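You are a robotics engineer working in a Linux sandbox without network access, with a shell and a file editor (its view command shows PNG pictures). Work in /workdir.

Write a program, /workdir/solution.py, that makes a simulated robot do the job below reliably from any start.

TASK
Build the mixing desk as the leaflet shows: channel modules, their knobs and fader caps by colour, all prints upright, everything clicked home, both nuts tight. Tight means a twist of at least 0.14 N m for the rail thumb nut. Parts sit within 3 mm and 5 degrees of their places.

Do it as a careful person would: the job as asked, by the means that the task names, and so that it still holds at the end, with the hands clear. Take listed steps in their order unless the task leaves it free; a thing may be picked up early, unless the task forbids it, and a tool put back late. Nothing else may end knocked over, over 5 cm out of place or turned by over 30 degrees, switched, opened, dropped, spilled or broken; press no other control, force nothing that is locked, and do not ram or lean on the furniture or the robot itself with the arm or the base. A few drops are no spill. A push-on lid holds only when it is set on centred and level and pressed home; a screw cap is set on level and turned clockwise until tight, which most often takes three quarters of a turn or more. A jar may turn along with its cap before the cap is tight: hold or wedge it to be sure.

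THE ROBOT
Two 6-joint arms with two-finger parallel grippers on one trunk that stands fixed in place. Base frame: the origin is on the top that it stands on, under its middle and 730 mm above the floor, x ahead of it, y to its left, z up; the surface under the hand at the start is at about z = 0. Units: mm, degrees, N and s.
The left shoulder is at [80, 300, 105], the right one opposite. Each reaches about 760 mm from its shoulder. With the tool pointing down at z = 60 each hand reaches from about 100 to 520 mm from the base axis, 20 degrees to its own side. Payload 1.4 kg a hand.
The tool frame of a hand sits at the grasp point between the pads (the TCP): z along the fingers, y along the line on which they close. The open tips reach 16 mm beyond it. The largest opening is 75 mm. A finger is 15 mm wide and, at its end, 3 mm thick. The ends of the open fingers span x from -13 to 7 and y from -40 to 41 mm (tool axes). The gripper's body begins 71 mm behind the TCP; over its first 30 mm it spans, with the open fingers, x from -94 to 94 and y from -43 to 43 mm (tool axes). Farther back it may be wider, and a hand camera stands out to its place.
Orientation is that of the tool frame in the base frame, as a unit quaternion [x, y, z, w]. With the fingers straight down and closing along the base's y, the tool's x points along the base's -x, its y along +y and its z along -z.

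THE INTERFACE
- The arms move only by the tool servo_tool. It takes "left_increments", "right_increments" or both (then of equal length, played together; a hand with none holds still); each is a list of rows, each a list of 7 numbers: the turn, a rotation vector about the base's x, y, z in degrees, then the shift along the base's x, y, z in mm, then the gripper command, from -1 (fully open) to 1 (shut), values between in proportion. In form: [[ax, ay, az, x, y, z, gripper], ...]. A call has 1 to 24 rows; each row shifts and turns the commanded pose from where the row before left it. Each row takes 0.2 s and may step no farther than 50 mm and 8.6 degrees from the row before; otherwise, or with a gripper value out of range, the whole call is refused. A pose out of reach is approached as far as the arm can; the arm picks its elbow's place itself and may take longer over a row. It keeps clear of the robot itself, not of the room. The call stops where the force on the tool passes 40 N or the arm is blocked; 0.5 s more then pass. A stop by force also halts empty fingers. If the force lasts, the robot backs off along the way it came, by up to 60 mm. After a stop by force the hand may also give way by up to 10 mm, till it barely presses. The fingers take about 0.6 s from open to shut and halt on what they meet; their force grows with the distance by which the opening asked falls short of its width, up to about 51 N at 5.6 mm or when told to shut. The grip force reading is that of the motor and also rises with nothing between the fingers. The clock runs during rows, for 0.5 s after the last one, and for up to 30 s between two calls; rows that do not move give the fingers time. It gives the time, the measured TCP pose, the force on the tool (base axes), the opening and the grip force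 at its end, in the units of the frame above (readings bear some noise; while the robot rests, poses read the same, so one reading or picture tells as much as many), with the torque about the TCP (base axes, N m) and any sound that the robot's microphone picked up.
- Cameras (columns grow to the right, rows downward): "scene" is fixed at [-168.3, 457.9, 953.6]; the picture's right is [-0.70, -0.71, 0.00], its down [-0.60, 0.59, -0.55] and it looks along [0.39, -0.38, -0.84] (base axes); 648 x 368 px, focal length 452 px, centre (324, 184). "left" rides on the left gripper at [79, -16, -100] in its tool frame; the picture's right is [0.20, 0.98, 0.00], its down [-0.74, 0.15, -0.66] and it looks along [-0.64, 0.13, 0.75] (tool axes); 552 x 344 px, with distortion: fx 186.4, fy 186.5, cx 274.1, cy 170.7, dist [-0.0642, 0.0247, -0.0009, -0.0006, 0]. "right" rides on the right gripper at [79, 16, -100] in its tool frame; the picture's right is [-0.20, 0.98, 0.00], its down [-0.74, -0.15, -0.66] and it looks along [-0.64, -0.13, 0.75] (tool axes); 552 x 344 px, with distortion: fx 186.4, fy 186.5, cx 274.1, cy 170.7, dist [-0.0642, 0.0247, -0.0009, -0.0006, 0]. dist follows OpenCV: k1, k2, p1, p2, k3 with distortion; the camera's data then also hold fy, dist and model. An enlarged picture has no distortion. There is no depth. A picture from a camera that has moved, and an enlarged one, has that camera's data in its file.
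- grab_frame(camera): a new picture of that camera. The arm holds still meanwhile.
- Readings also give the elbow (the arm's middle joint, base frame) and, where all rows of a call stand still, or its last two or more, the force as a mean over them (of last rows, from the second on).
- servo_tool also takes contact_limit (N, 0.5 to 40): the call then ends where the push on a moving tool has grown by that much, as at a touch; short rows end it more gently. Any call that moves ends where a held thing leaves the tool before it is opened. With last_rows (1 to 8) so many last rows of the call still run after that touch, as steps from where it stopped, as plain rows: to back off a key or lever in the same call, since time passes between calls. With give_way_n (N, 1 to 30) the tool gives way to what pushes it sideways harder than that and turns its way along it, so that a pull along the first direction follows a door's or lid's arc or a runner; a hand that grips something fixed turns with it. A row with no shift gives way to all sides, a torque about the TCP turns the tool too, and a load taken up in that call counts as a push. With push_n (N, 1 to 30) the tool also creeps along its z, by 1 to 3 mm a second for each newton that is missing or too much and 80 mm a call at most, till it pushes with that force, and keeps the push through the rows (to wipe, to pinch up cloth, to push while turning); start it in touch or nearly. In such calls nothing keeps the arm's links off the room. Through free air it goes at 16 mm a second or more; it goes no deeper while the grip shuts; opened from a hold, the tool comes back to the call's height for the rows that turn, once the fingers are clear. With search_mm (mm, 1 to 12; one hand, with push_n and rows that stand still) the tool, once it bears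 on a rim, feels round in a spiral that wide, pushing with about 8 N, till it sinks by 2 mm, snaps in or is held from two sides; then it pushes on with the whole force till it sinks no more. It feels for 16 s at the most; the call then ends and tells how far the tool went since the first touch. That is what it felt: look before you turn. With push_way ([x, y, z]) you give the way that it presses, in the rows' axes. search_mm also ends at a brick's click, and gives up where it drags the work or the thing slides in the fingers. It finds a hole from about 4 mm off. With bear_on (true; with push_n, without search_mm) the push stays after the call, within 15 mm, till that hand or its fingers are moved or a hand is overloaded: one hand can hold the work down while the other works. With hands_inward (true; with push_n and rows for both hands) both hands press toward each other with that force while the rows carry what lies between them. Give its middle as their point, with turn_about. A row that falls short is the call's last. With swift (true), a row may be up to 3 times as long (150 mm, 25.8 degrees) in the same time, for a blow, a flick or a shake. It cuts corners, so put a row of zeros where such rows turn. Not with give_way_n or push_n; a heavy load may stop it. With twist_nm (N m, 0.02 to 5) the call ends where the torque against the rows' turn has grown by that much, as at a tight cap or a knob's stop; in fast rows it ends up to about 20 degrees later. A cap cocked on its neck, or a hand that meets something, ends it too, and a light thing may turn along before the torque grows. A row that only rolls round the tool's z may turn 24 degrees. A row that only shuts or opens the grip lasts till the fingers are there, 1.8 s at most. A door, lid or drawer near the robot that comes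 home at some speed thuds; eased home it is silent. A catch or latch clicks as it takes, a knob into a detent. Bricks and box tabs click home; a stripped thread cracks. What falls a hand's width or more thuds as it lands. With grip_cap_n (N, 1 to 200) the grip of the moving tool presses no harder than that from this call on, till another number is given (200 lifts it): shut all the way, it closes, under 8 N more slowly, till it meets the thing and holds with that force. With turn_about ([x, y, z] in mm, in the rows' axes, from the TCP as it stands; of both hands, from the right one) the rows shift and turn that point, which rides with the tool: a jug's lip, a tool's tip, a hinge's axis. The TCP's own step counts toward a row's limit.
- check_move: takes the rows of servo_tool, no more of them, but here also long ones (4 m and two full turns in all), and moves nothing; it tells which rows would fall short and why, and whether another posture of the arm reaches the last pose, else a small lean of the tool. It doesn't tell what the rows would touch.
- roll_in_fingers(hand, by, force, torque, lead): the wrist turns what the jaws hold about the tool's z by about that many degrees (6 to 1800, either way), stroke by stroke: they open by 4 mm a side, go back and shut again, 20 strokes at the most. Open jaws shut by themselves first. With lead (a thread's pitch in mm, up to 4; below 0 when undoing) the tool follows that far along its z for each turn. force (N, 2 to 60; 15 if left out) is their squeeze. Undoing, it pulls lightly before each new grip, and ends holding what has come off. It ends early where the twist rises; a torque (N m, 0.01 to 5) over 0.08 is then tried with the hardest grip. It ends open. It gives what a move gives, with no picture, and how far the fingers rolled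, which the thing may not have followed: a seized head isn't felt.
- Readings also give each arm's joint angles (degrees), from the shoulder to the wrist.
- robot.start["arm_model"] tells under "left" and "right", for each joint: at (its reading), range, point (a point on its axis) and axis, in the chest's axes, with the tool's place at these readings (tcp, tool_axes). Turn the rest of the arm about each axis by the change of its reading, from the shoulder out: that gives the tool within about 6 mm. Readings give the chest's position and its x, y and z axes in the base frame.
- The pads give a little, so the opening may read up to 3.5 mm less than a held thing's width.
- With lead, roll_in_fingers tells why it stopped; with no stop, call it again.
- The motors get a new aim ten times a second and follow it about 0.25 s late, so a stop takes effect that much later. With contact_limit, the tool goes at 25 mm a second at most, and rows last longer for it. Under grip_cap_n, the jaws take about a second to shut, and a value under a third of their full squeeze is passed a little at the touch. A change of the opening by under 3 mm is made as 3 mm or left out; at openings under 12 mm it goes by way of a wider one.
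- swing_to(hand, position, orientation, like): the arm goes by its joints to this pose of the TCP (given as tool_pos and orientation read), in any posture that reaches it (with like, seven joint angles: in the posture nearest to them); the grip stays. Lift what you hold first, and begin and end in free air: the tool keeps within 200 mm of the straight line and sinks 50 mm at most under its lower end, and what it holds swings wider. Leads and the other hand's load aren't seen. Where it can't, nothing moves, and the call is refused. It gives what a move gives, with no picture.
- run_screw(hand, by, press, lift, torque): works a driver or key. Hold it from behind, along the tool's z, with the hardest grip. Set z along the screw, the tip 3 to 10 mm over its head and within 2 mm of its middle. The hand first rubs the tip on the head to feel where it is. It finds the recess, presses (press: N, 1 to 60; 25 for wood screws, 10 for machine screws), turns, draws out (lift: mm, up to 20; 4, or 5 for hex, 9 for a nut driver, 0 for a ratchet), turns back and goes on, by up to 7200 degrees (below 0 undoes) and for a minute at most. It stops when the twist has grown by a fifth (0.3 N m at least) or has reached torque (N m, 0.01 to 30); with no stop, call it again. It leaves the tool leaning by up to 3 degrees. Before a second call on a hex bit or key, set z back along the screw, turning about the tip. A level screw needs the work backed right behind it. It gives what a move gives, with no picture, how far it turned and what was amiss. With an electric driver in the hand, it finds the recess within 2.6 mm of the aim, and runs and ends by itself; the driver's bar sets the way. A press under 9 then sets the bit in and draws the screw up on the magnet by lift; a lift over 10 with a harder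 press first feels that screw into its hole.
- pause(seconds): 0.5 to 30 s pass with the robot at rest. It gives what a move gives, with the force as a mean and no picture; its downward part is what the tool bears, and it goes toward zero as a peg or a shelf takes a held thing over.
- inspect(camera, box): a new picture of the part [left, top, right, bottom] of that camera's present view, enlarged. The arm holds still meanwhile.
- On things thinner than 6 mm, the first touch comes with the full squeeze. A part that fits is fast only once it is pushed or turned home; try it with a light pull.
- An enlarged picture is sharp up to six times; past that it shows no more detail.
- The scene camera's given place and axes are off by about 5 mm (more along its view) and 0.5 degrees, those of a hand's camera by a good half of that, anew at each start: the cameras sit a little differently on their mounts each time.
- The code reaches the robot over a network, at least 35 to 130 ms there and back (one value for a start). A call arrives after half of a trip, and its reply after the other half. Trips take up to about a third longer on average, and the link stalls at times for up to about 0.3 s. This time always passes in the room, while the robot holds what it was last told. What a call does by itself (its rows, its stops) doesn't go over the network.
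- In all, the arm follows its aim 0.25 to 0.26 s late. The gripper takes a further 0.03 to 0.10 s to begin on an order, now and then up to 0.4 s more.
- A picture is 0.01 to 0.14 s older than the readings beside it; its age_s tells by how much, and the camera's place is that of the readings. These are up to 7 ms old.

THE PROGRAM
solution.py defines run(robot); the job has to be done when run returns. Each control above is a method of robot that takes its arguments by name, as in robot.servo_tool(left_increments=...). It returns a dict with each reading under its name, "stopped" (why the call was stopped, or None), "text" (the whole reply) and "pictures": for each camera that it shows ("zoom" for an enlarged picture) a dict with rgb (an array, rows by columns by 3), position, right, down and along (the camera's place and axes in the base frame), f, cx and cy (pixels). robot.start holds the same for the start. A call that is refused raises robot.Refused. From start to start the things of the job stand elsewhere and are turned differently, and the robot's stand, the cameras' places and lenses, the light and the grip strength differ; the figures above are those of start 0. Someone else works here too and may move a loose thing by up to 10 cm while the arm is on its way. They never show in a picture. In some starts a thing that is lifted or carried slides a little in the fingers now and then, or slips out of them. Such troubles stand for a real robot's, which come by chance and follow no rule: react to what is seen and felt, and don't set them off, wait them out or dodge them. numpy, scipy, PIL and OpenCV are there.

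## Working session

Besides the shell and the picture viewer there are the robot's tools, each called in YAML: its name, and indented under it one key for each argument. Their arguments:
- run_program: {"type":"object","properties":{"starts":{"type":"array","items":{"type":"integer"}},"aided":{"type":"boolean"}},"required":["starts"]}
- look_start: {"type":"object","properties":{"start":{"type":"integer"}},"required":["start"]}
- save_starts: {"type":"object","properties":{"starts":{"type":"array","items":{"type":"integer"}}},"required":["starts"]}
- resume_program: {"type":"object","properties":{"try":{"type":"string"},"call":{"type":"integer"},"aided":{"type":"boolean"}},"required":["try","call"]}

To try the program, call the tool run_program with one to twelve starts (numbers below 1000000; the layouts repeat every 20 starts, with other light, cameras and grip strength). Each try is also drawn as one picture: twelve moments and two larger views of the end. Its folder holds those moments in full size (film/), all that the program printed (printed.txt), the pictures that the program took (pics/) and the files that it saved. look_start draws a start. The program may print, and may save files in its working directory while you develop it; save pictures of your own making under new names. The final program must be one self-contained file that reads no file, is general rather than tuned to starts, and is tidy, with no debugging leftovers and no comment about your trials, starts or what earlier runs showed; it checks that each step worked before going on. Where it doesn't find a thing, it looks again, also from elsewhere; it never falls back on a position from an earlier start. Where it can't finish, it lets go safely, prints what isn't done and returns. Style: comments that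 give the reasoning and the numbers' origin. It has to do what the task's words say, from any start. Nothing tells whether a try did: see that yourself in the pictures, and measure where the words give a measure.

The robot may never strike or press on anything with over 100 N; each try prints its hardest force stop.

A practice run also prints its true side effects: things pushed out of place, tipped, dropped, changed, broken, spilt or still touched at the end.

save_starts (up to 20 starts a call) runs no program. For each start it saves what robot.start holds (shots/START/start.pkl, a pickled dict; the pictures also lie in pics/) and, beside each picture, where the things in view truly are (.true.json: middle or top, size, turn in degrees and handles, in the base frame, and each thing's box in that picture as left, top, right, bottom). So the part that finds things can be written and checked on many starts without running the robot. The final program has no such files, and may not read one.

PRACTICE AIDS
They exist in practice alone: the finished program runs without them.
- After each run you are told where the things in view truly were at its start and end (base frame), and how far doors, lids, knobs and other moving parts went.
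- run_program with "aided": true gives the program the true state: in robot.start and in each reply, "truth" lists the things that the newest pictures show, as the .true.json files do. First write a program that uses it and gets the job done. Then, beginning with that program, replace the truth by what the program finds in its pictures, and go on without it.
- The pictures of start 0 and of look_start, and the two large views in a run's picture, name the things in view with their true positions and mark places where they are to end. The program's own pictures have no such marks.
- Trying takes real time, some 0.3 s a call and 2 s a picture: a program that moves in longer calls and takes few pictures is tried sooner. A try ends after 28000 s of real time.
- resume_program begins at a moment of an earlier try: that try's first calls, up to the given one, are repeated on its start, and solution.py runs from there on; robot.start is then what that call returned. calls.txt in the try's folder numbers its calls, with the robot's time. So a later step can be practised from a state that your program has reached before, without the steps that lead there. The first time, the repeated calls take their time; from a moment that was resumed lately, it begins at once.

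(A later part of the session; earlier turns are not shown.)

View /workdir/view/a.png

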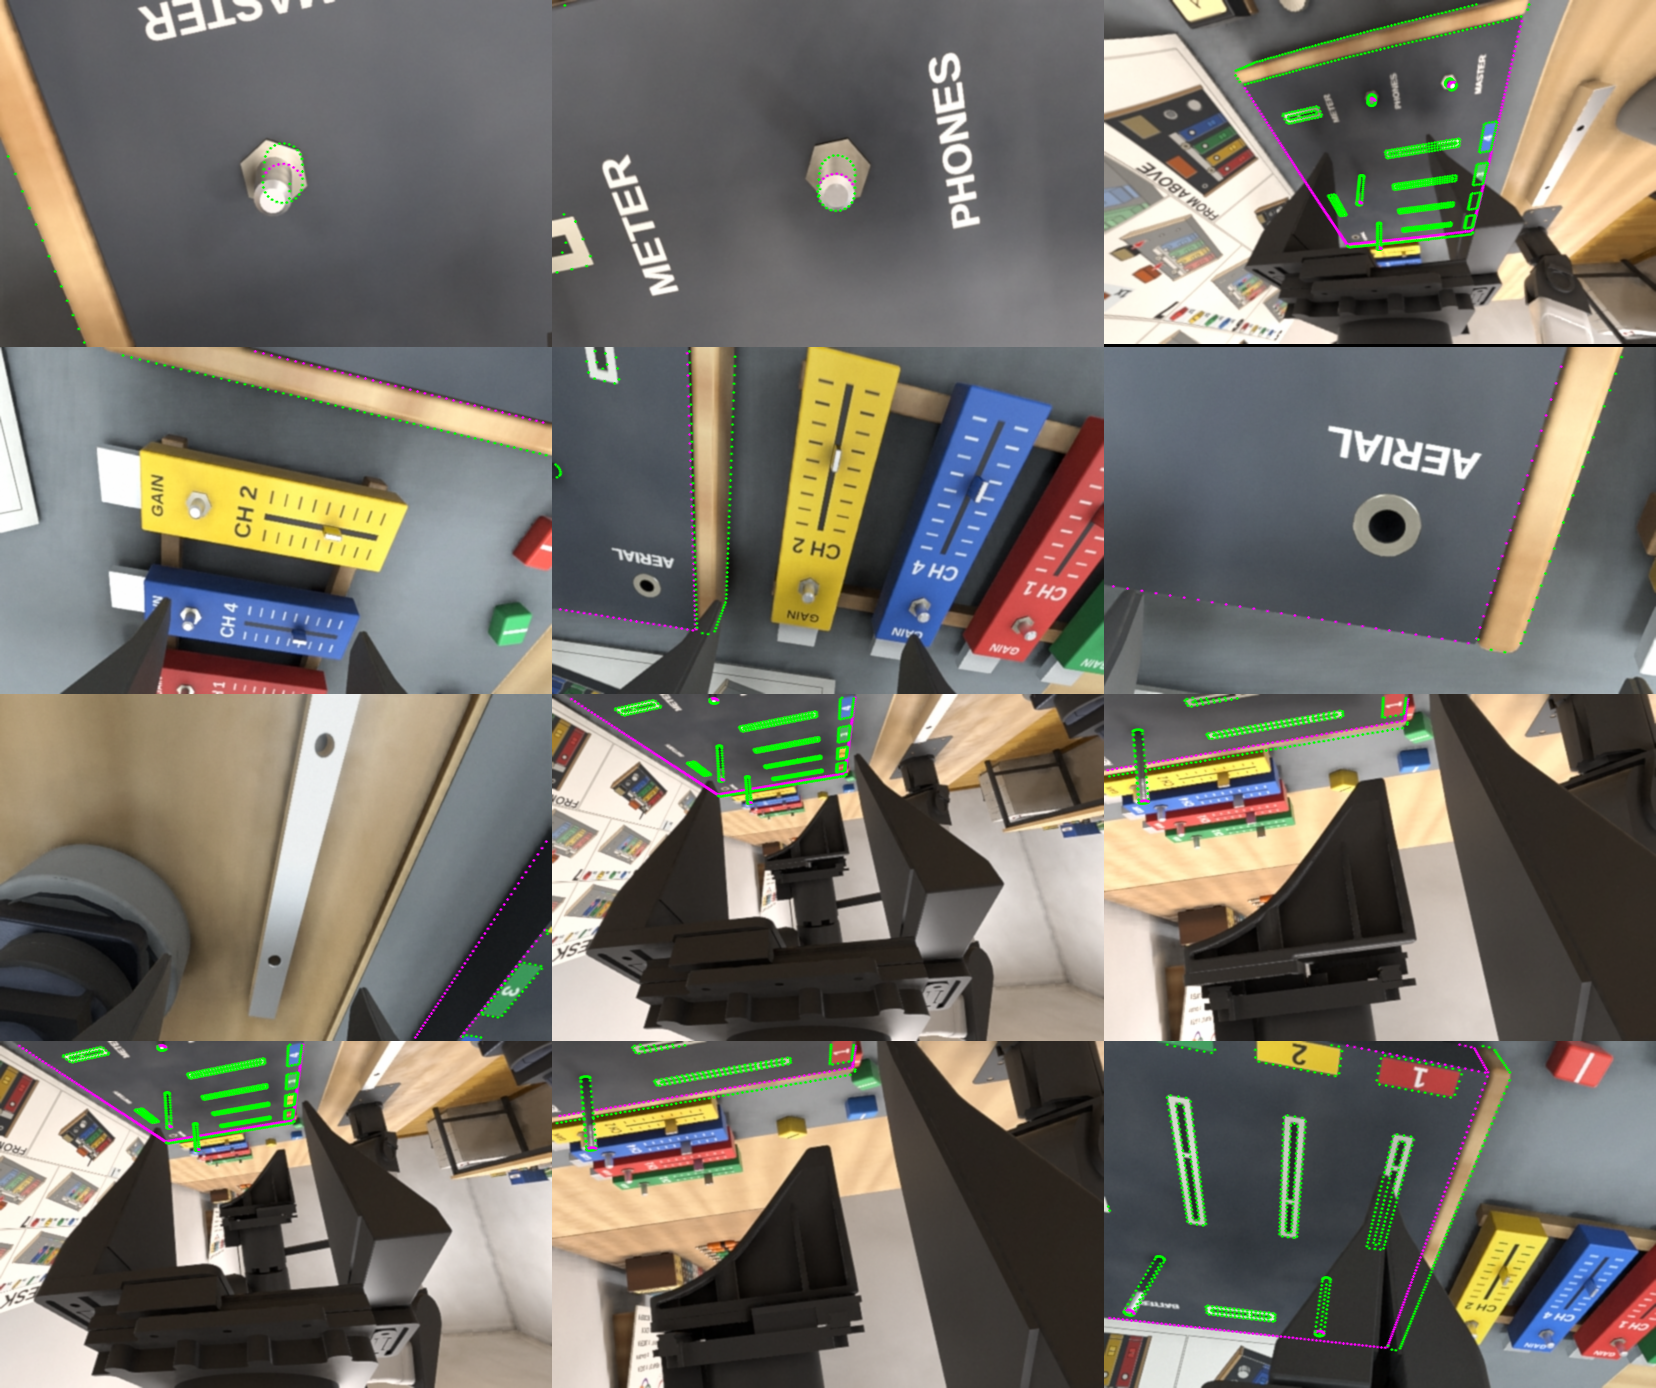

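```bash
cd /workdir; ls; wc -l src/* dev/* tools/*; cat src/10_geometry.py
```

```text
dev
pics
runs
shots
solution.py
src
start0
tools
view
      216 src/10_geometry.py
      209 src/30_vision.py
        0 dev/__pycache__
    57888 dev/cal0.pkl
       77 dev/cal0.py
    57890 dev/cal1.pkl
       24 dev/cal1.py
       27 dev/cal2.py
       20 dev/cal3.py
       33 dev/cal4.py
       42 dev/core.py
       15 dev/hand.py
       75 dev/k0.py
       28 dev/k1.py
       26 dev/m1.py
       23 dev/tri.py
        0 tools/__pycache__
       14 tools/kinfit.py
       13 tools/mont.py
       19 tools/rect.py
       13 tools/tab.py
   116652 total
import itertools
from collections import namedtuple

import cv2
import numpy as np
from scipy.ndimage import gaussian_filter1d, maximum_filter1d
from scipy.spatial.transform import Rotation


# --------------------------------------------------------------------------
# Poses: 4 x 4 matrices, in mm and degrees
# --------------------------------------------------------------------------

UP = np.array([0.0, 0.0, 1.0])


def rot_x(angle):
    c, s = np.cos(np.radians(angle)), np.sin(np.radians(angle))
    return np.array([[1, 0, 0], [0, c, -s], [0, s, c]])


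def rot_y(angle):
    c, s = np.cos(np.radians(angle)), np.sin(np.radians(angle))
    return np.array([[c, 0, s], [0, 1, 0], [-s, 0, c]])


def rot_z(angle):
    c, s = np.cos(np.radians(angle)), np.sin(np.radians(angle))
    return np.array([[c, -s, 0], [s, c, 0], [0, 0, 1]])


def rot(vector):
    return cv2.Rodrigues(np.radians(np.asarray(vector, float)))[0]


def rotvec(R):
    return Rotation.from_matrix(R).as_rotvec(degrees=True)


def pose(R=None, at=(0, 0, 0)):
    T = np.eye(4)
    T[:3, 3] = at
    if R is not None:
        T[:3, :3] = R
    return T


def inv(T):
    return pose(T[:3, :3].T, -T[:3, :3].T @ T[:3, 3])


def apply(T, points):
    return np.asarray(points, float) @ T[:3, :3].T + T[:3, 3]


def shifted(T, by):
    return pose(T[:3, :3], T[:3, 3] + by)


def nudged(T, step, pivot):
    """T turned by step[:3] about the pivot, then shifted by step[3:]."""
    R = rot(step[:3])
    return pose(R @ T[:3, :3], R @ (T[:3, 3] - pivot) + pivot + step[3:])


def step_between(A, B, pivot):
    """The step for which nudged(A, step, pivot) is B."""
    return np.r_[rotvec(B[:3, :3] @ A[:3, :3].T), apply(B @ inv(A), pivot) - pivot]


def norm(v):
    return np.linalg.norm(v, axis=-1)


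def unit(v):
    return v / (norm(v)[..., None] + 1e-12)


def dot(a, b):
    return (a * b).sum(-1)


def angle_between(a, b):
    return np.degrees(np.arccos(np.clip(dot(unit(a), unit(b)), -1, 1)))


def swing(a, b):
    """The smallest rotation that takes direction a to direction b."""
    return rot(unit(np.cross(a, b)) * angle_between(a, b))


# --------------------------------------------------------------------------
# Shapes: a few convex solids and the marks printed on them
# --------------------------------------------------------------------------

NO_HUE = np.zeros(3)


class Solid:
    """A convex body between two anticlockwise rings of points.

    hue: the paint's colour direction, if it has one. soft: the radius by which
    its edges are rounded beyond the rings. seen: how far its edges can be
    trusted to show in a picture (0: it only hides things and is in the way).
    """

    def __init__(self, lower, upper, hue=NO_HUE, soft=0.0, seen=1.0):
        self.lower, self.upper = np.array(lower, float), np.array(upper, float)
        self.hue, self.soft, self.seen = hue, soft, seen
        self.corners = np.vstack([self.lower, self.upper])
        sides = unit(np.cross(np.roll(self.lower, -1, 0) - self.lower, self.upper - self.lower))
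        axis = unit(np.cross(self.lower[1] - self.lower[0], self.lower[2] - self.lower[1]))
        self.normals = np.vstack([sides, -axis, axis])
        anchors = np.vstack([self.lower, self.lower[0], self.upper[0]])
        self.offsets = dot(self.normals, anchors) + soft
        self.centre = self.corners.mean(0)
        self.radius = norm(self.corners - self.centre).max() + soft

    def edges(self):
        """Each edge's ends, the normals beside it and whether it is a sharp one."""
        n, N = len(self.lower), self.normals
        for i in range(n):
            j = (i + 1) % n
            yield self.lower[i], self.lower[j], N[i], N[n], True
            yield self.upper[i], self.upper[j], N[i], N[n + 1], True
            yield self.lower[i], self.upper[i], N[i - 1], N[i], n <= 8

    def gap(self, points):
        """Distance of points from the solid, never too large; negative inside."""
        return (points @ self.normals.T - self.offsets).max(-1)

    def hides(self, points, eye, margin):
        """Which points the solid, grown by the margin, hides from the eye."""
        start = points @ self.normals.T - self.offsets - margin
        slope = (eye - points) @ self.normals.T
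        with np.errstate(divide="ignore", invalid="ignore"):
            t = -start / slope
        enter = np.where(slope < 0, t, 0).max(1)
        leave = np.where(slope >= 0, t, 1).min(1)
        return enter < leave


def rectangle(x, y, z):
    return [(x[0], y[0], z), (x[1], y[0], z), (x[1], y[1], z), (x[0], y[1], z)]


def circle(radius, z, at=(0, 0), sides=24):
    a = (np.arange(sides) + 0.5) * 2 * np.pi / sides
    return np.c_[at[0] + radius * np.cos(a), at[1] + radius * np.sin(a), np.full(sides, z)]


def span(middle, length):
    return middle - length / 2, middle + length / 2


def box(x, y, z, soft=0.0, **looks):
    x, y, z = ((low + soft, high - soft) for low, high in (x, y, z))
    return Solid(rectangle(x, y, z[0]), rectangle(x, y, z[1]), soft=soft, **looks)


def drum(radii, z, at=(0, 0), sides=24, **looks):
    return Solid(circle(radii[0], z[0], at, sides), circle(radii[1], z[1], at, sides), **looks)


# A flat mark: its anticlockwise outline, the hue inside it less the hue
# outside, and whether it is lighter (1) or darker (-1) than its ground.
Mark = namedtuple("Mark", "outline hue light", defaults=(NO_HUE, 0))


class Shape:
    """Solids and marks, with points spread along all their edges."""

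    def __init__(self, solids, marks=(), pitch=2.0):
        self.solids = solids
        rows = []

        def spread_along(a, b, *features):
            count = max(1, round(norm(b - a) / pitch))
            for t in (np.arange(count) + 0.5) / count:
                rows.append((a + t * (b - a), unit(b - a), *features))

        for index, s in enumerate(solids):
            for a, b, n1, n2, sharp in s.edges():
                spread_along(a, b, n1, n2, unit(n1 + n2), sharp and s.soft < 1, s.hue, 0,
                             s.soft, s.seen, index)
        for mark in marks:
            ring = np.array(mark.outline, float)
            face = unit(np.cross(ring[1] - ring[0], ring[2] - ring[1]))
            for a, b in zip(ring, np.roll(ring, -1, 0)):
                spread_along(a, b, face, face, unit(np.cross(b - a, face)), True, mark.hue,
                             mark.light, 0, 1, -1)
        (self.points, self.along, self.n1, self.n2, self.out, self.sharp, self.hue, self.light,
         self.soft, self.seen, self.owner) = (np.array(column) for column in zip(*rows))
        self.corners = np.vstack([s.corners for s in solids])
        soft = max(s.soft for s in solids)
        self.low, self.high = self.corners.min(0) - soft, self.corners.max(0) + soft
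        self.centre = (self.low + self.high) / 2
        self.radius = norm(self.corners - self.centre).max() + soft
        # One point of the edges per 4 mm cell is enough to test for collisions.
        skin = np.vstack([self.corners, self.points[self.owner >= 0]])
        self.skin = skin[np.unique(np.floor(skin / 4), axis=0, return_index=True)[1]]

    def hides(self, points, eye, margin, owner=None):
        """Which points it hides from the eye; a solid does not hide its own edges."""
        hidden = np.zeros(len(points), bool)
        way = unit(points - eye)
        for index, s in enumerate(self.solids):
            near = norm(np.cross(s.centre - eye, way)) < s.radius + abs(margin)
            near &= ~hidden if owner is None else ~hidden & (owner != index)
            if near.any():
                hidden[near] = s.hides(points[near], eye, margin)
        return hidden

    def gap(self, points):
        """The least distance of some points from the shape."""
        return min(s.gap(points).min() for s in self.solids)wc: dev/__pycache__: Is a directory
wc: tools/__pycache__: Is a directory
```

```bash
cd /workdir; cat src/30_vision.py; cat dev/core.py
```

```text
# --------------------------------------------------------------------------
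# Fitting shapes to pictures by their edges
# --------------------------------------------------------------------------

# Edge strength is the step in brightness per pixel over the brightness itself.
# Grain gives about 0.01, a clean edge 0.05 to 0.4.
CLEAR_EDGE = 0.05

Edges = namedtuple("Edges", "pixel across gain points hue light loose weight")
Fit = namedtuple("Fit", "T score count information")
CHANCE = np.random.default_rng(0).standard_normal((500, 6))


class View:
    """A picture, the camera's pose and the (shape, pose) pairs that may hide things in it."""

    def __init__(self, picture, T, blockers=()):
        self.T, self.blockers = T, list(blockers)
        self.focal = np.array([picture["f"], picture.get("fy", picture["f"])])
        # The given centre counts from the picture's corner, arrays from a pixel's middle.
        self.centre = np.array([picture["cx"], picture["cy"]]) - 0.5
        self.dist = picture.get("dist", np.zeros(5))
        self.rgb = cv2.GaussianBlur(picture["rgb"].astype(np.float32), (0, 0), 0.6)
        self.size = np.array(self.rgb.shape[1::-1])

    @property
    def eye(self):
        return self.T[:3, 3]

    def project(self, points):
        """Pixels of points; those behind the camera land far outside the picture."""
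        local = (points - self.eye) @ self.T[:3, :3]
        depth = np.maximum(local[..., 2], 1e-3)
        x, y = (np.clip(local[..., k] / depth, -3, 3) for k in (0, 1))
        k1, k2, p1, p2, k3 = self.dist
        r = x * x + y * y
        bulge = 1 + r * (k1 + r * (k2 + r * k3))
        bent = [x * bulge + 2 * p1 * x * y + p2 * (r + 2 * x * x),
                y * bulge + 2 * p2 * x * y + p1 * (r + 2 * y * y)]
        return np.stack(bent, -1) * self.focal + self.centre

    def rays(self, pixels):
        K = np.array([[self.focal[0], 0, self.centre[0]], [0, self.focal[1], self.centre[1]],
                      [0, 0, 1]])
        flat = cv2.undistortPoints(np.reshape(pixels, (-1, 1, 2)).astype(float), K, self.dist)
        return unit(np.c_[flat[:, 0], np.ones(len(flat))] @ self.T[:3, :3].T)

    def inside(self, pixels, border=3):
        return ((pixels > border) & (pixels < self.size - 1 - border)).all(-1)

    def colours(self, pixels):
        """The colours at a two-dimensional array of pixels."""
        return cv2.remap(self.rgb, pixels.astype(np.float32), None, cv2.INTER_CUBIC,
                         borderMode=cv2.BORDER_REPLICATE)

    def hidden(self, points):
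        hidden = np.zeros(len(points), bool)
        for shape, T in self.blockers:
            back = inv(T)
            hidden |= shape.hides(apply(back, points), apply(back, self.eye), -0.15)
        return hidden

    def edges(self, shape, T):
        """The points of a shape's outline, creases and marks that this picture shows."""
        eye = apply(inv(T), self.eye)
        way = unit(eye - shape.points)
        front1, front2 = dot(way, shape.n1), dot(way, shape.n2)
        rim = (front1 > 0) != (front2 > 0)
        flat = (np.minimum(front1, front2) > 0.12) & shape.sharp
        i = np.flatnonzero((rim | flat) & (shape.seen > 0))
        side = unit(np.cross(shape.along[i], way[i]))
        side *= np.sign(dot(side, shape.out[i]) + 1e-9)[:, None]
        local = shape.points[i] + shape.soft[i, None] * np.where(rim[i, None], side, shape.out[i])
        keep = self.inside(self.project(apply(T, local)))
        keep[keep] = ~shape.hides(local[keep], eye, -0.15, shape.owner[i[keep]])
        keep[keep] = ~self.hidden(apply(T, local[keep]))
        i, points, side = i[keep], apply(T, local[keep]), side[keep] @ T[:3, :3].T
        pixel = self.project(points)
        rates = np.stack([self.project(points + 0.1 * e) - pixel for e in np.eye(3)], -1) * 10
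        tangent = unit(dot(rates, (shape.along[i] @ T[:3, :3].T)[:, None]))
        across = tangent[:, ::-1] * [1, -1]
        gain = (rates * across[..., None]).sum(1)
        sign = np.sign(dot(gain, side))[:, None]
        crease, mark = ~rim[i] & (shape.owner[i] >= 0), shape.owner[i] < 0
        hue = shape.hue[i] * ~crease[:, None]
        # Any step counts where nothing is known about the two sides, and a little otherwise.
        known = (norm(hue) > 0) | (shape.light[i] != 0)
        loose = np.where(known, np.where(mark, 0, 0.25), 1)
        weight = shape.seen[i] * np.where(crease, 0.3, 1)
        return Edges(pixel, across * sign, gain * sign, points, hue, shape.light[i], loose, weight)

    def responses(self, edges, offsets):
        """How much the picture looks like each edge at the offsets (px) across it."""
        step = offsets[1] - offsets[0]
        pixels = edges.pixel[:, None] + edges.across[:, None] * offsets[:, None]
        beside = edges.across[:, None, ::-1] * [1, -1]
        profile = sum(self.colours(pixels + k * beside) for k in (-1.2, 0, 1.2)) / 3
        change = gaussian_filter1d(profile, 0.7 / step, axis=1, order=1, mode="nearest") / step
        level = gaussian_filter1d(profile.mean(-1), 3 / step, axis=1, mode="nearest") + 20
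        light = change.mean(-1)
        # Shade scales a colour; what is left of the change is one of hue.
        tint = change - profile * (light / (profile.mean(-1) + 1))[..., None]
        wanted = -1.5 * dot(tint, edges.hue[:, None]) - light * edges.light[:, None]
        anything = np.sqrt(light ** 2 + 2 * dot(tint, tint))
        return (np.maximum(wanted, 0) + edges.loose[:, None] * anything) / level


def clarity(response):
    return response ** 2 / (response ** 2 + (CLEAR_EDGE / 2) ** 2)


def nearest_edges(view, edges, reach):
    """Offset (px) and clarity of the best edge within reach of each expected one."""
    offsets = np.arange(-reach - 2, reach + 2.01, 0.5)
    R = view.responses(edges, offsets)
    before, here, after = R[:, :-2], R[:, 1:-1], R[:, 2:]
    peak = (here >= before) & (here > after) & (abs(offsets[1:-1]) <= reach)
    merit = peak * np.sqrt(here) * np.exp(-0.5 * (offsets[1:-1] / reach) ** 2)
    rows, k = np.arange(len(R)), merit.argmax(1)
    a, b, c = before[rows, k], here[rows, k], after[rows, k]
    fine = np.clip(0.25 * (c - a) / (2 * b - a - c + 1e-9), -0.5, 0.5)
    return offsets[k + 1] + fine, clarity(b) * peak[rows, k]


def slopes(edges, pivot):
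    """Pixels by which each edge moves across itself for a unit of each part of a step."""
    return np.c_[np.radians(np.cross(edges.points - pivot, edges.gain)), edges.gain]


def leeway(turn, shift):
    """Standard deviations of a step, as a matrix that scales six unit variables."""
    return np.diag(np.r_[np.broadcast_to(turn, 3), np.broadcast_to(shift, 3)].astype(float))


def gather(items, views, move):
    """Per view, the edges of several (shape, pose) pairs that have all made one move."""
    found = []
    for view in views:
        each = [view.edges(shape, move @ T) for shape, T in items]
        edges = Edges(*(np.concatenate(column) for column in zip(*each)))
        if len(edges.pixel):
            found.append((view, edges))
    return found


def search(found, pivot, spread):
    """The step within the spread that lays most edges on the picture's.

    Edges are taken to move only across themselves, so one strip of pixels for
    each serves all guesses. The guesses close in on the best in five rounds.
    """
    found = [(v, Edges(*(c[::1 + len(e.pixel) // 300] for c in e))) for v, e in found]
    J = np.vstack([slopes(e, pivot) for _, e in found]) @ spread
    weight = np.concatenate([e.weight for _, e in found])
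    sway = np.median(norm(J))
    reach = int(np.clip(3 * sway + 3, 5, 60))
    offsets = np.arange(-reach, reach + 1.0)
    R = clarity(np.vstack([v.responses(e, offsets) for v, e in found]))
    best, rows = np.zeros(6), np.arange(len(R))
    for width in (1.2, 0.7, 0.4, 0.2, 0.1):
        slack = max(0.35 * width * sway, 0.6)
        blurred = gaussian_filter1d(maximum_filter1d(R, 1 + 2 * int(slack / 2), axis=1), slack, 1)
        guesses = np.vstack([best, best + width * CHANCE])
        k = np.clip(np.rint(guesses @ J.T).astype(int) + reach, 0, 2 * reach)
        merit = blurred[rows, k] @ weight * np.exp(-0.008 * dot(guesses, guesses))
        best = guesses[merit.argmax()]
    return best


def fit(items, views, spread, pivot=None, rough=True):
    """Move the (shape, pose) pairs as one until their edges lie on the pictures'.

    The spread (see leeway) says how far from the given pose the truth may be.
    Returns the first pair's new pose, the share of edges met, their number and
    the information matrix of a step about the pivot.
    """
    shape, T = items[0]
    pivot = apply(T, shape.centre) if pivot is None else pivot
    z, result = np.zeros(6), Fit(T, 0.0, 0, np.zeros((6, 6)))
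    for reach in (None, None, 3, 2, 1.5) if rough else (3, 2, 1.5):
        step = spread @ z
        move = nudged(np.eye(4), step, pivot)
        found = gather(items, views, move)
        if sum(len(e.pixel) for _, e in found) < 12:
            return Fit(T, 0.0, 0, np.zeros((6, 6)))
        if reach is None:
            narrow = 0.4 if z.any() else 1.0
            z = z + narrow * search(found, pivot + step[3:], narrow * spread)
            continue
        G = np.vstack([slopes(e, pivot + step[3:]) for _, e in found])
        # The models are true to about 0.15 mm, which is more than a pixel when zoomed in.
        scale = np.maximum(1, 0.2 * np.concatenate([norm(e.gain) for _, e in found]))
        met = [nearest_edges(v, e, reach * max(1, round(0.2 * np.median(norm(e.gain)))))
               for v, e in found]
        offset, clear = (np.concatenate(column) for column in zip(*met))
        weight = np.concatenate([e.weight for _, e in found])
        # Neighbouring points share their errors: a picture counts as some 60 at most.
        share = np.concatenate([np.full(len(e.pixel), 60 / (60 + len(e.pixel))) for _, e in found])
        J, dz, left = G @ spread, np.zeros(6), offset
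        for width in (reach, reach / 2, reach / 3):
            w = share * weight * clear / (1 + (left / (width * scale)) ** 2) / (0.5 * scale) ** 2
            dz = np.linalg.solve((J.T * w) @ J + np.eye(6), J.T @ (w * offset) - z)
            left = offset - J @ dz
        z = z + dz
        score = (weight * clear * np.exp(-0.5 * (left / scale) ** 2)).sum() / weight.sum()
        result = Fit(nudged(T, spread @ z, pivot), score, len(G), (G.T * w) @ G)
    return result
import glob
for f in sorted(glob.glob('/workdir/src/*.py')): exec(compile(open(f).read(),f,'exec'))
np.set_printoptions(suppress=True,linewidth=200,precision=2)
import pickle,time,sys
def draw(view,items,scale=1,im=None,col=(0,255,0),flip=False):
    if im is None: im=cv2.resize(np.clip(view.rgb[...,::-1],0,255).astype(np.uint8),None,fx=scale,fy=scale,interpolation=cv2.INTER_CUBIC)
    for shape,T in items:
        e=view.edges(shape,T)
        for p,w in zip(e.pixel,e.weight):
            u=(p+.5)*scale-.5;cv2.circle(im,(int(u[0]*16),int(u[1]*16)),12,col if w>.5 else (255,0,255),-1,cv2.LINE_AA,4)
    return im
def crop(im,view,shape,T,scale,pad=15,size=None):
    uv=view.project(apply(T,shape.corners))*scale;a=np.maximum(uv.min(0)-pad,0).astype(int);b=np.minimum(uv.max(0)+pad,im.shape[1::-1]).astype(int)
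    return im[a[1]:b[1],a[0]:b[0]]
def sheet(ims,cols,out='/workdir/view/a.png'):
    ims=[i for i in ims if i.size];h=max(i.shape[0] for i in ims);w=max(i.shape[1] for i in ims);M=np.zeros(((len(ims)+cols-1)//cols*h,cols*w,3),np.uint8)
    for k,i in enumerate(ims): r,c=divmod(k,cols);M[r*h:r*h+i.shape[0],c*w:c*w+i.shape[1]]=i
    cv2.imwrite(out,M)
def pfit(build,P,keys,sets,spread,iters=4,reach=(4,3,2,2),quiet=False):
    """sets: list of [views, T]; fits params and poses"""
    P=dict(P)
    for it in range(iters):
        S=build(P);dS=[build({**P,k:P[k]+1e-3}) for k in keys];H=np.eye(len(keys))*.05;g=np.zeros(len(keys));sc=[]
        for st in sets:
            f=fit([(S,st[1])],st[0],spread,rough=it==0);st[1]=f.T;sc.append(f.score);A=[];B=[];r=[];W=[]
            for v in st[0]:
                e=v.edges(S,f.T)
                if len(e.pixel)<3: continue
                o,c=nearest_edges(v,e,reach[min(it,len(reach)-1)]);loc=apply(inv(f.T),e.points)
                from scipy.spatial import cKDTree
                idx=cKDTree(S.points+S.soft[:,None]*S.out).query(loc)[1]
                B.append(np.stack([dot(((d.points+d.soft[:,None]*d.out-S.points-S.soft[:,None]*S.out)[idx]*1e3)@f.T[:3,:3].T,e.gain) if len(d.points)==len(S.points) else 0*o for d in dS],1))
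                A.append(slopes(e,apply(f.T,S.centre))@spread);r.append(o);W.append(e.weight*c/(1+(o/1.5)**2))
            if not A: continue
            A=np.vstack(A);B=np.vstack(B);r=np.concatenate(r);W=np.concatenate(W)
            K=np.linalg.solve((A.T*W)@A+np.eye(6)*2,(A.T*W)@np.c_[B,r]);M=np.c_[B,r];N=(M.T*W)@M-((A.T*W)@M).T@K
            H+=N[:-1,:-1];g+=N[:-1,-1]
        d=np.linalg.solve(H,g)
        for k,x in zip(keys,d):P[k]+=float(np.clip(x,-1,1))
    sd=np.sqrt(np.diag(np.linalg.inv(H)))
    print(' '.join(f'{k}={P[k]:.2f}({s:.2f})' for k,s in zip(keys,sd)));print('scores',np.array(sc))
    return P
```

```bash
cd /workdir; cat dev/k0.py dev/k1.py dev/m1.py; cat solution.py
```

```text
import numpy as np, pickle, time
from scipy.spatial.transform import Rotation as Rot
def Rx(a): a=np.radians(a);c,s=np.cos(a),np.sin(a);return np.array([[1,0,0],[0,c,-s],[0,s,c]])
def Ry(a): a=np.radians(a);c,s=np.cos(a),np.sin(a);return np.array([[c,0,s],[0,1,0],[-s,0,c]])
def Rz(a): a=np.radians(a);c,s=np.cos(a),np.sin(a);return np.array([[c,-s,0],[s,c,0],[0,0,1]])
def pose(R=None,p=(0,0,0)):
    T=np.eye(4);T[:3,3]=p
    if R is not None:T[:3,:3]=R
    return T
def inv(T): return pose(T[:3,:3].T,-T[:3,:3].T@T[:3,3])
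def rv(R): return np.degrees(Rot.from_matrix(R).as_rotvec())
def rm(v): return Rot.from_rotvec(np.radians(v)).as_matrix()
SIDE={'left':1,'right':-1}
def canon(h,j):
    q=np.array([j[0],j[1],j[3],j[4],j[5]-90,j[6]],float)
    if h=='left': q[[0,4,5]]*=-1
    return q
def fk(h,q):
    R=Rz(q[0]);p=np.array([60,300*SIDE[h],105.])+R@[20,0,0]
    R=R@Ry(q[1]);p=p+R@[0,0,264]
    R=R@Ry(q[2]);p=p+R@[-60,0,245]
    R=R@Ry(q[3]);p=p+R@[0,0,74]
    R=R@Rx(q[4])@Rz(q[5]);p=p+R@[44,0,166.3]
    return pose(R,p)
LO=np.array([-148,-88,2,-88,-88,-118.]);HI=np.array([148,118,175,88,88,118.])
def ik(h,T):
    R=T[:3,:3];w=T[:3,3]-R@[44,0,166.3]-[60,300*SIDE[h],105]
    a1=np.degrees(np.arctan2(w[1],w[0]));M=Rz(-a1)@R
    a5=np.degrees(np.arcsin(np.clip(-M[1,2],-1,1)));pit=np.degrees(np.arctan2(M[0,2],M[2,2]))%360
    a6=np.degrees(np.arctan2(M[1,0],M[1,1]))
    r=np.hypot(w[0],w[1])-20-74*np.sin(np.radians(pit));z=w[2]-74*np.cos(np.radians(pit))
    L2=np.hypot(245,60);c=(r*r+z*z-264**2-L2**2)/(2*264*L2)
    if abs(c)>1:return None
    e=np.arccos(c);a2=np.degrees(np.arctan2(r,z)-np.arctan2(L2*np.sin(e),264+L2*np.cos(e)))
    a3=np.degrees(e+np.arctan2(60,245))
    return np.array([a1,a2,a3,pit-a2-a3,a5,a6])
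def ok(q,m=2): return q is not None and (q>LO+m).all() and (q<HI-m).all()
DOWN=Ry(180)
def tp(p,yaw=0,pitch=0,side=0):
    return pose(Rz(yaw)@Ry(-pitch)@Rx(side)@DOWN,p)
class Bot:
    def __init__(s,robot):
        s.r=robot;s.last=robot.start;s.log=[];s.grip={'left':-1,'right':-1}
        s.cmd={h:s.read(h) for h in SIDE};s.t0=time.time()
    def q(s,h): return canon(h,s.last[h+'_joint angles'])
    def read(s,h): return pose(Rot.from_quat(s.last[h+'_orientation']).as_matrix(),s.last[h+'_tool_pos'])
    def rows(s,h,rows,**k):
        for i in range(0,len(rows),24):
            s.last=s.r.servo_tool(**{h+'_increments':[list(map(float,r)) for r in rows[i:i+24]]},**k)
            for r in rows[i:i+24]:
                s.cmd[h]=pose(rm(r[:3])@s.cmd[h][:3,:3],s.cmd[h][:3,3]+r[3:6])
            if s.last['stopped']: print('STOP',s.last['stopped']);break
        return s.last
    def line(s,h,T,mm=25,deg=7,**k):
        A=s.cmd[h];d=T[:3,3]-A[:3,3];w=rv(T[:3,:3]@A[:3,:3].T)
        n=int(max(1,np.ceil(np.linalg.norm(d)/mm),np.ceil(np.linalg.norm(w)/deg)))
        return s.rows(h,[np.r_[w/n,d/n,s.grip[h]]]*n,**k)
    def joint(s,h,T,**k):
        a=ik(h,s.cmd[h]);b=ik(h,T);assert ok(b,1),b
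        n=1
        while True:
            P=[fk(h,a+(b-a)*i/n) for i in range(n+1)]
            rows=[np.r_[rv(B[:3,:3]@A[:3,:3].T),B[:3,3]-A[:3,3],s.grip[h]] for A,B in zip(P,P[1:])]
            if max(max(np.linalg.norm(r[:3])/8,np.linalg.norm(r[3:6])/35) for r in rows)<1:break
            n+=1
        return s.rows(h,rows,**k)
    def err(s,h):
        M=s.read(h);C=s.cmd[h]
        return np.r_[M[:3,3]-C[:3,3],rv(M[:3,:3]@C[:3,:3].T)].round(1)
    def snap(s,h,box=None,tag=''):
        r=s.r.grab_frame(camera=h) if box is None else s.r.inspect(camera=h,box=[float(b) for b in box])
        p=list(r['pictures'].values())[0]
        s.log.append(dict(cam=h,box=box,pic=p,last={k:v for k,v in s.last.items() if k not in('pictures','text')},cmd=dict(s.cmd),tag=tag,truth=r.get('truth')))
        return p
    def save(s): pickle.dump(s.log,open('log.pkl','wb'));print('real',time.time()-s.t0)
from cal2 import *
CAL={'left':np.r_[0,.63,.46,-.34,1.09,2.09, .35,-.71,.53,.83,-1.71,-3.7, .34,-1.11,.25,13.23,-1.84,-7.58, 0,.2,.09,.5,.54,.03],
'right':np.r_[0,.09,-.28,-4.68,-1.63,1.06,-.06,.18,.13,.55,2.01,-3.02,-.45,-.62,-.67,-7.68,-1.84,-5.43,0,.25,.48,.02,.22,.13]}
def tfk(h,q):
    x=CAL[h];B=pose(None,[60,300*SIDE[h],64])
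    return B@pose(rm(x[12:15]),x[15:18])@inv(B)@fk(h,q+x[:6]+x[18:24]*grav(q))
def tik(h,T):
    x=CAL[h];B=pose(None,[60,300*SIDE[h],64]);q=ik(h,B@inv(pose(rm(x[12:15]),x[15:18]))@inv(B)@T)
    return None if q is None else q-x[:6]-x[18:24]*grav(q-x[:6])
class TBot(Bot):
    def qq(s,h):
        q=s.q(h);T=fk(h,q);T[:3,3]=s.last[h+'_tool_pos'];q2=ik(h,T);return q if q2 is None else q2
    def true(s,h): return tfk(h,s.qq(h))
    def cam(s,h): return s.true(h)@mount(h)@pose(rm(CAL[h][6:9]),CAL[h][9:12])
    def go(s,h,T,**k): return s.joint(h,fk(h,tik(h,T)),**k)
    def lin(s,h,T,**k): return s.line(h,fk(h,tik(h,T)),**k)
    def zoom(s,h,P,z=6,tag=''):
        p=withT(s.r.start['pictures'][h],s.cam(h));u,v=proj(p,np.array(P,float));w,hh=276/z,172/z
        u=np.clip(u,w,552-w);v=np.clip(v,hh,344-hh)
        p=s.snap(h,[u-w,v-hh,u+w,v+hh],tag);s.log[-1].update(C=s.cam(h),T=s.true(h));return p
    def wide(s,h,tag=''):
        p=s.snap(h,None,tag);s.log[-1].update(C=s.cam(h),T=s.true(h));return p
    def grab(s,h,g,n=1,**k):
        s.grip[h]=g;return s.rows(h,[[0,0,0,0,0,0,g]]*n,**k)
    def say(s,h,m=''):
        L=s.last;ex=[l for l in L['text'].split('\n') if not l.startswith(('left_','right_','chest','time_s')) and 'joints allow' not in l]
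        print(m,s.true(h)[:3,3].round(1),'e',s.err(h),'F',L[h+'_ft_force'],'M',L[h+'_torque'],'op',L[h+'_opening'],L[h+'_grip_force'],ex)
def G(w): return 1-2*w/75
from core import *
def hue(c): c=np.array(c,float);return unit(c-c.mean())
RED,YEL,GRN,BLU=hue([200,45,45]),hue([235,200,40]),hue([50,160,80]),hue([45,95,200]);WOOD=hue([215,170,115])
def socket(P,x,y,lx,ly):
    return [Mark(rectangle(span(x,lx),span(y,ly),P['mz']),light=1),Mark(rectangle(span(x,lx-P['e']),span(y,ly-P['e']),P['mz']),light=-1)]
def desk(P):
    S=[box((P['x0'],P['x1']),(-142,142),(-P['h'],0),seen=.5)]+[box((P['cx0'],P['cx1']),y,(-P['h'],P['cz']),soft=1.5,hue=WOOD) for y in ((P['l0'],P['l1']),(P['r0'],P['r1']))]
    M=[]
    for i,c in enumerate((RED,YEL,GRN,BLU)):
        M+=socket(P,-36,113-52*i,P['sl'],P['sw'])+[Mark(rectangle(span(P['tx'],P['tl']),span(113-52*i,P['tw']),P['mz']),c)]
    M+=socket(P,P['bx'],P['by'],P['sw'],P['bl'])+socket(P,P['mx'],P['my'],P['ml'],P['sw'])
    M+=[Mark(circle(P['ar'],P['az'],(P['ax'],P['ay'])),light=1),Mark(circle(P['ai'],P['az'],(P['ax'],P['ay'])),light=-1)]
    S+=[drum((P['sr'],P['sr']),(0,P['sh']),(P['sx'],y)) for y in (P['sy0'],P['sy1'])]
    S+=[drum((P['kr'],P['kr']),(2,P['kh']),(x,P['ky'])) for x in (P['kx0'],P['kx1'])]
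    return Shape(S,M,3)
P=dict(mz=0,x0=-111,x1=109,h=33,cx0=-113,cx1=111,cz=3,l0=141,l1=151,r0=-151,r1=-141,sl=78,sw=10.3,e=6,tx=-103.6,tl=11.4,tw=34.4,bx=84.9,by=31,bl=48.2,mx=71,my=-104,ml=36.3,ar=7.5,az=0,ax=85,ay=118,ai=4,sr=3,sh=40,sx=36,sy0=87,sy1=-17,kr=3,kh=13,ky=-106,kx0=-61,kx1=4)
if __name__=='__main__':
    D=pose(None,[340,22,40]);sets=[]
    for run in ('006','007','008'):
        for e in pickle.load(open(f'/workdir/runs/{run}_start11/log.pkl','rb')):
            v=View(e['pic'],inv(D)@e['C']);t=time.time();f=fit([(desk(P),np.eye(4))],[v],leeway(.3,1.5))
            if f.count>40 and f.score>.35: sets.append([[v],f.T]);print(run,e['tag'],f.count,round(f.score,2),round(time.time()-t,2),end='; ')
    for r in pickle.load(open('cal1.pkl','rb'))['005_start31'][::2]:
        if r['inl']>300: sets.append([[View(r['p'],r['T'])],np.eye(4)])
    P=pfit(desk,P,[k for k in P if k!='mz'],sets,leeway(.3,1),iters=6)
    sheet([draw(s[0][0],[(desk(P),s[1])]) for s in sets[:12]],3)
import sys;sys.path.insert(0,'/workdir/dev')
from k1 import *
def run(robot):
    b=TBot(robot);h='left'
    b.go('right',tp([300,-250,140],0,15))
    b.go('right',tp([290,-130,130],90,35))
    b.grip[h]=G(48)
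    b.go(h,tp([378,344.5,90]));b.zoom(h,[378,344.5,40],2)
    b.lin(h,tp([378,344.5,37]),mm=12);b.say(h,'down')
    b.grab(h,1);b.say(h,'shut');b.zoom(h,[360,344.5,40],2)
    b.lin(h,tp([378,344.5,110]));b.say(h,'up');b.zoom(h,[360,344.5,110],2)
    b.go(h,tp([290,80,125]));b.say(h)
    b.zoom('right',[290,80,115],4,'side')
    b.zoom('right',[290,80,115],6,'side')
    b.go(h,tp([290,80,135],0,0,-35));b.say(h)
    b.zoom('right',[290,80,125],4,'side')
    b.go(h,tp([290,80,125],70,0,0));b.say(h)
    b.zoom('right',[290,80,115],6,'side')
    b.go(h,tp([304,135,100]));b.say(h);b.zoom(h,[290,135,60],2)
    b.zoom('right',[304,135,60],4,'side')
    b.save()
```

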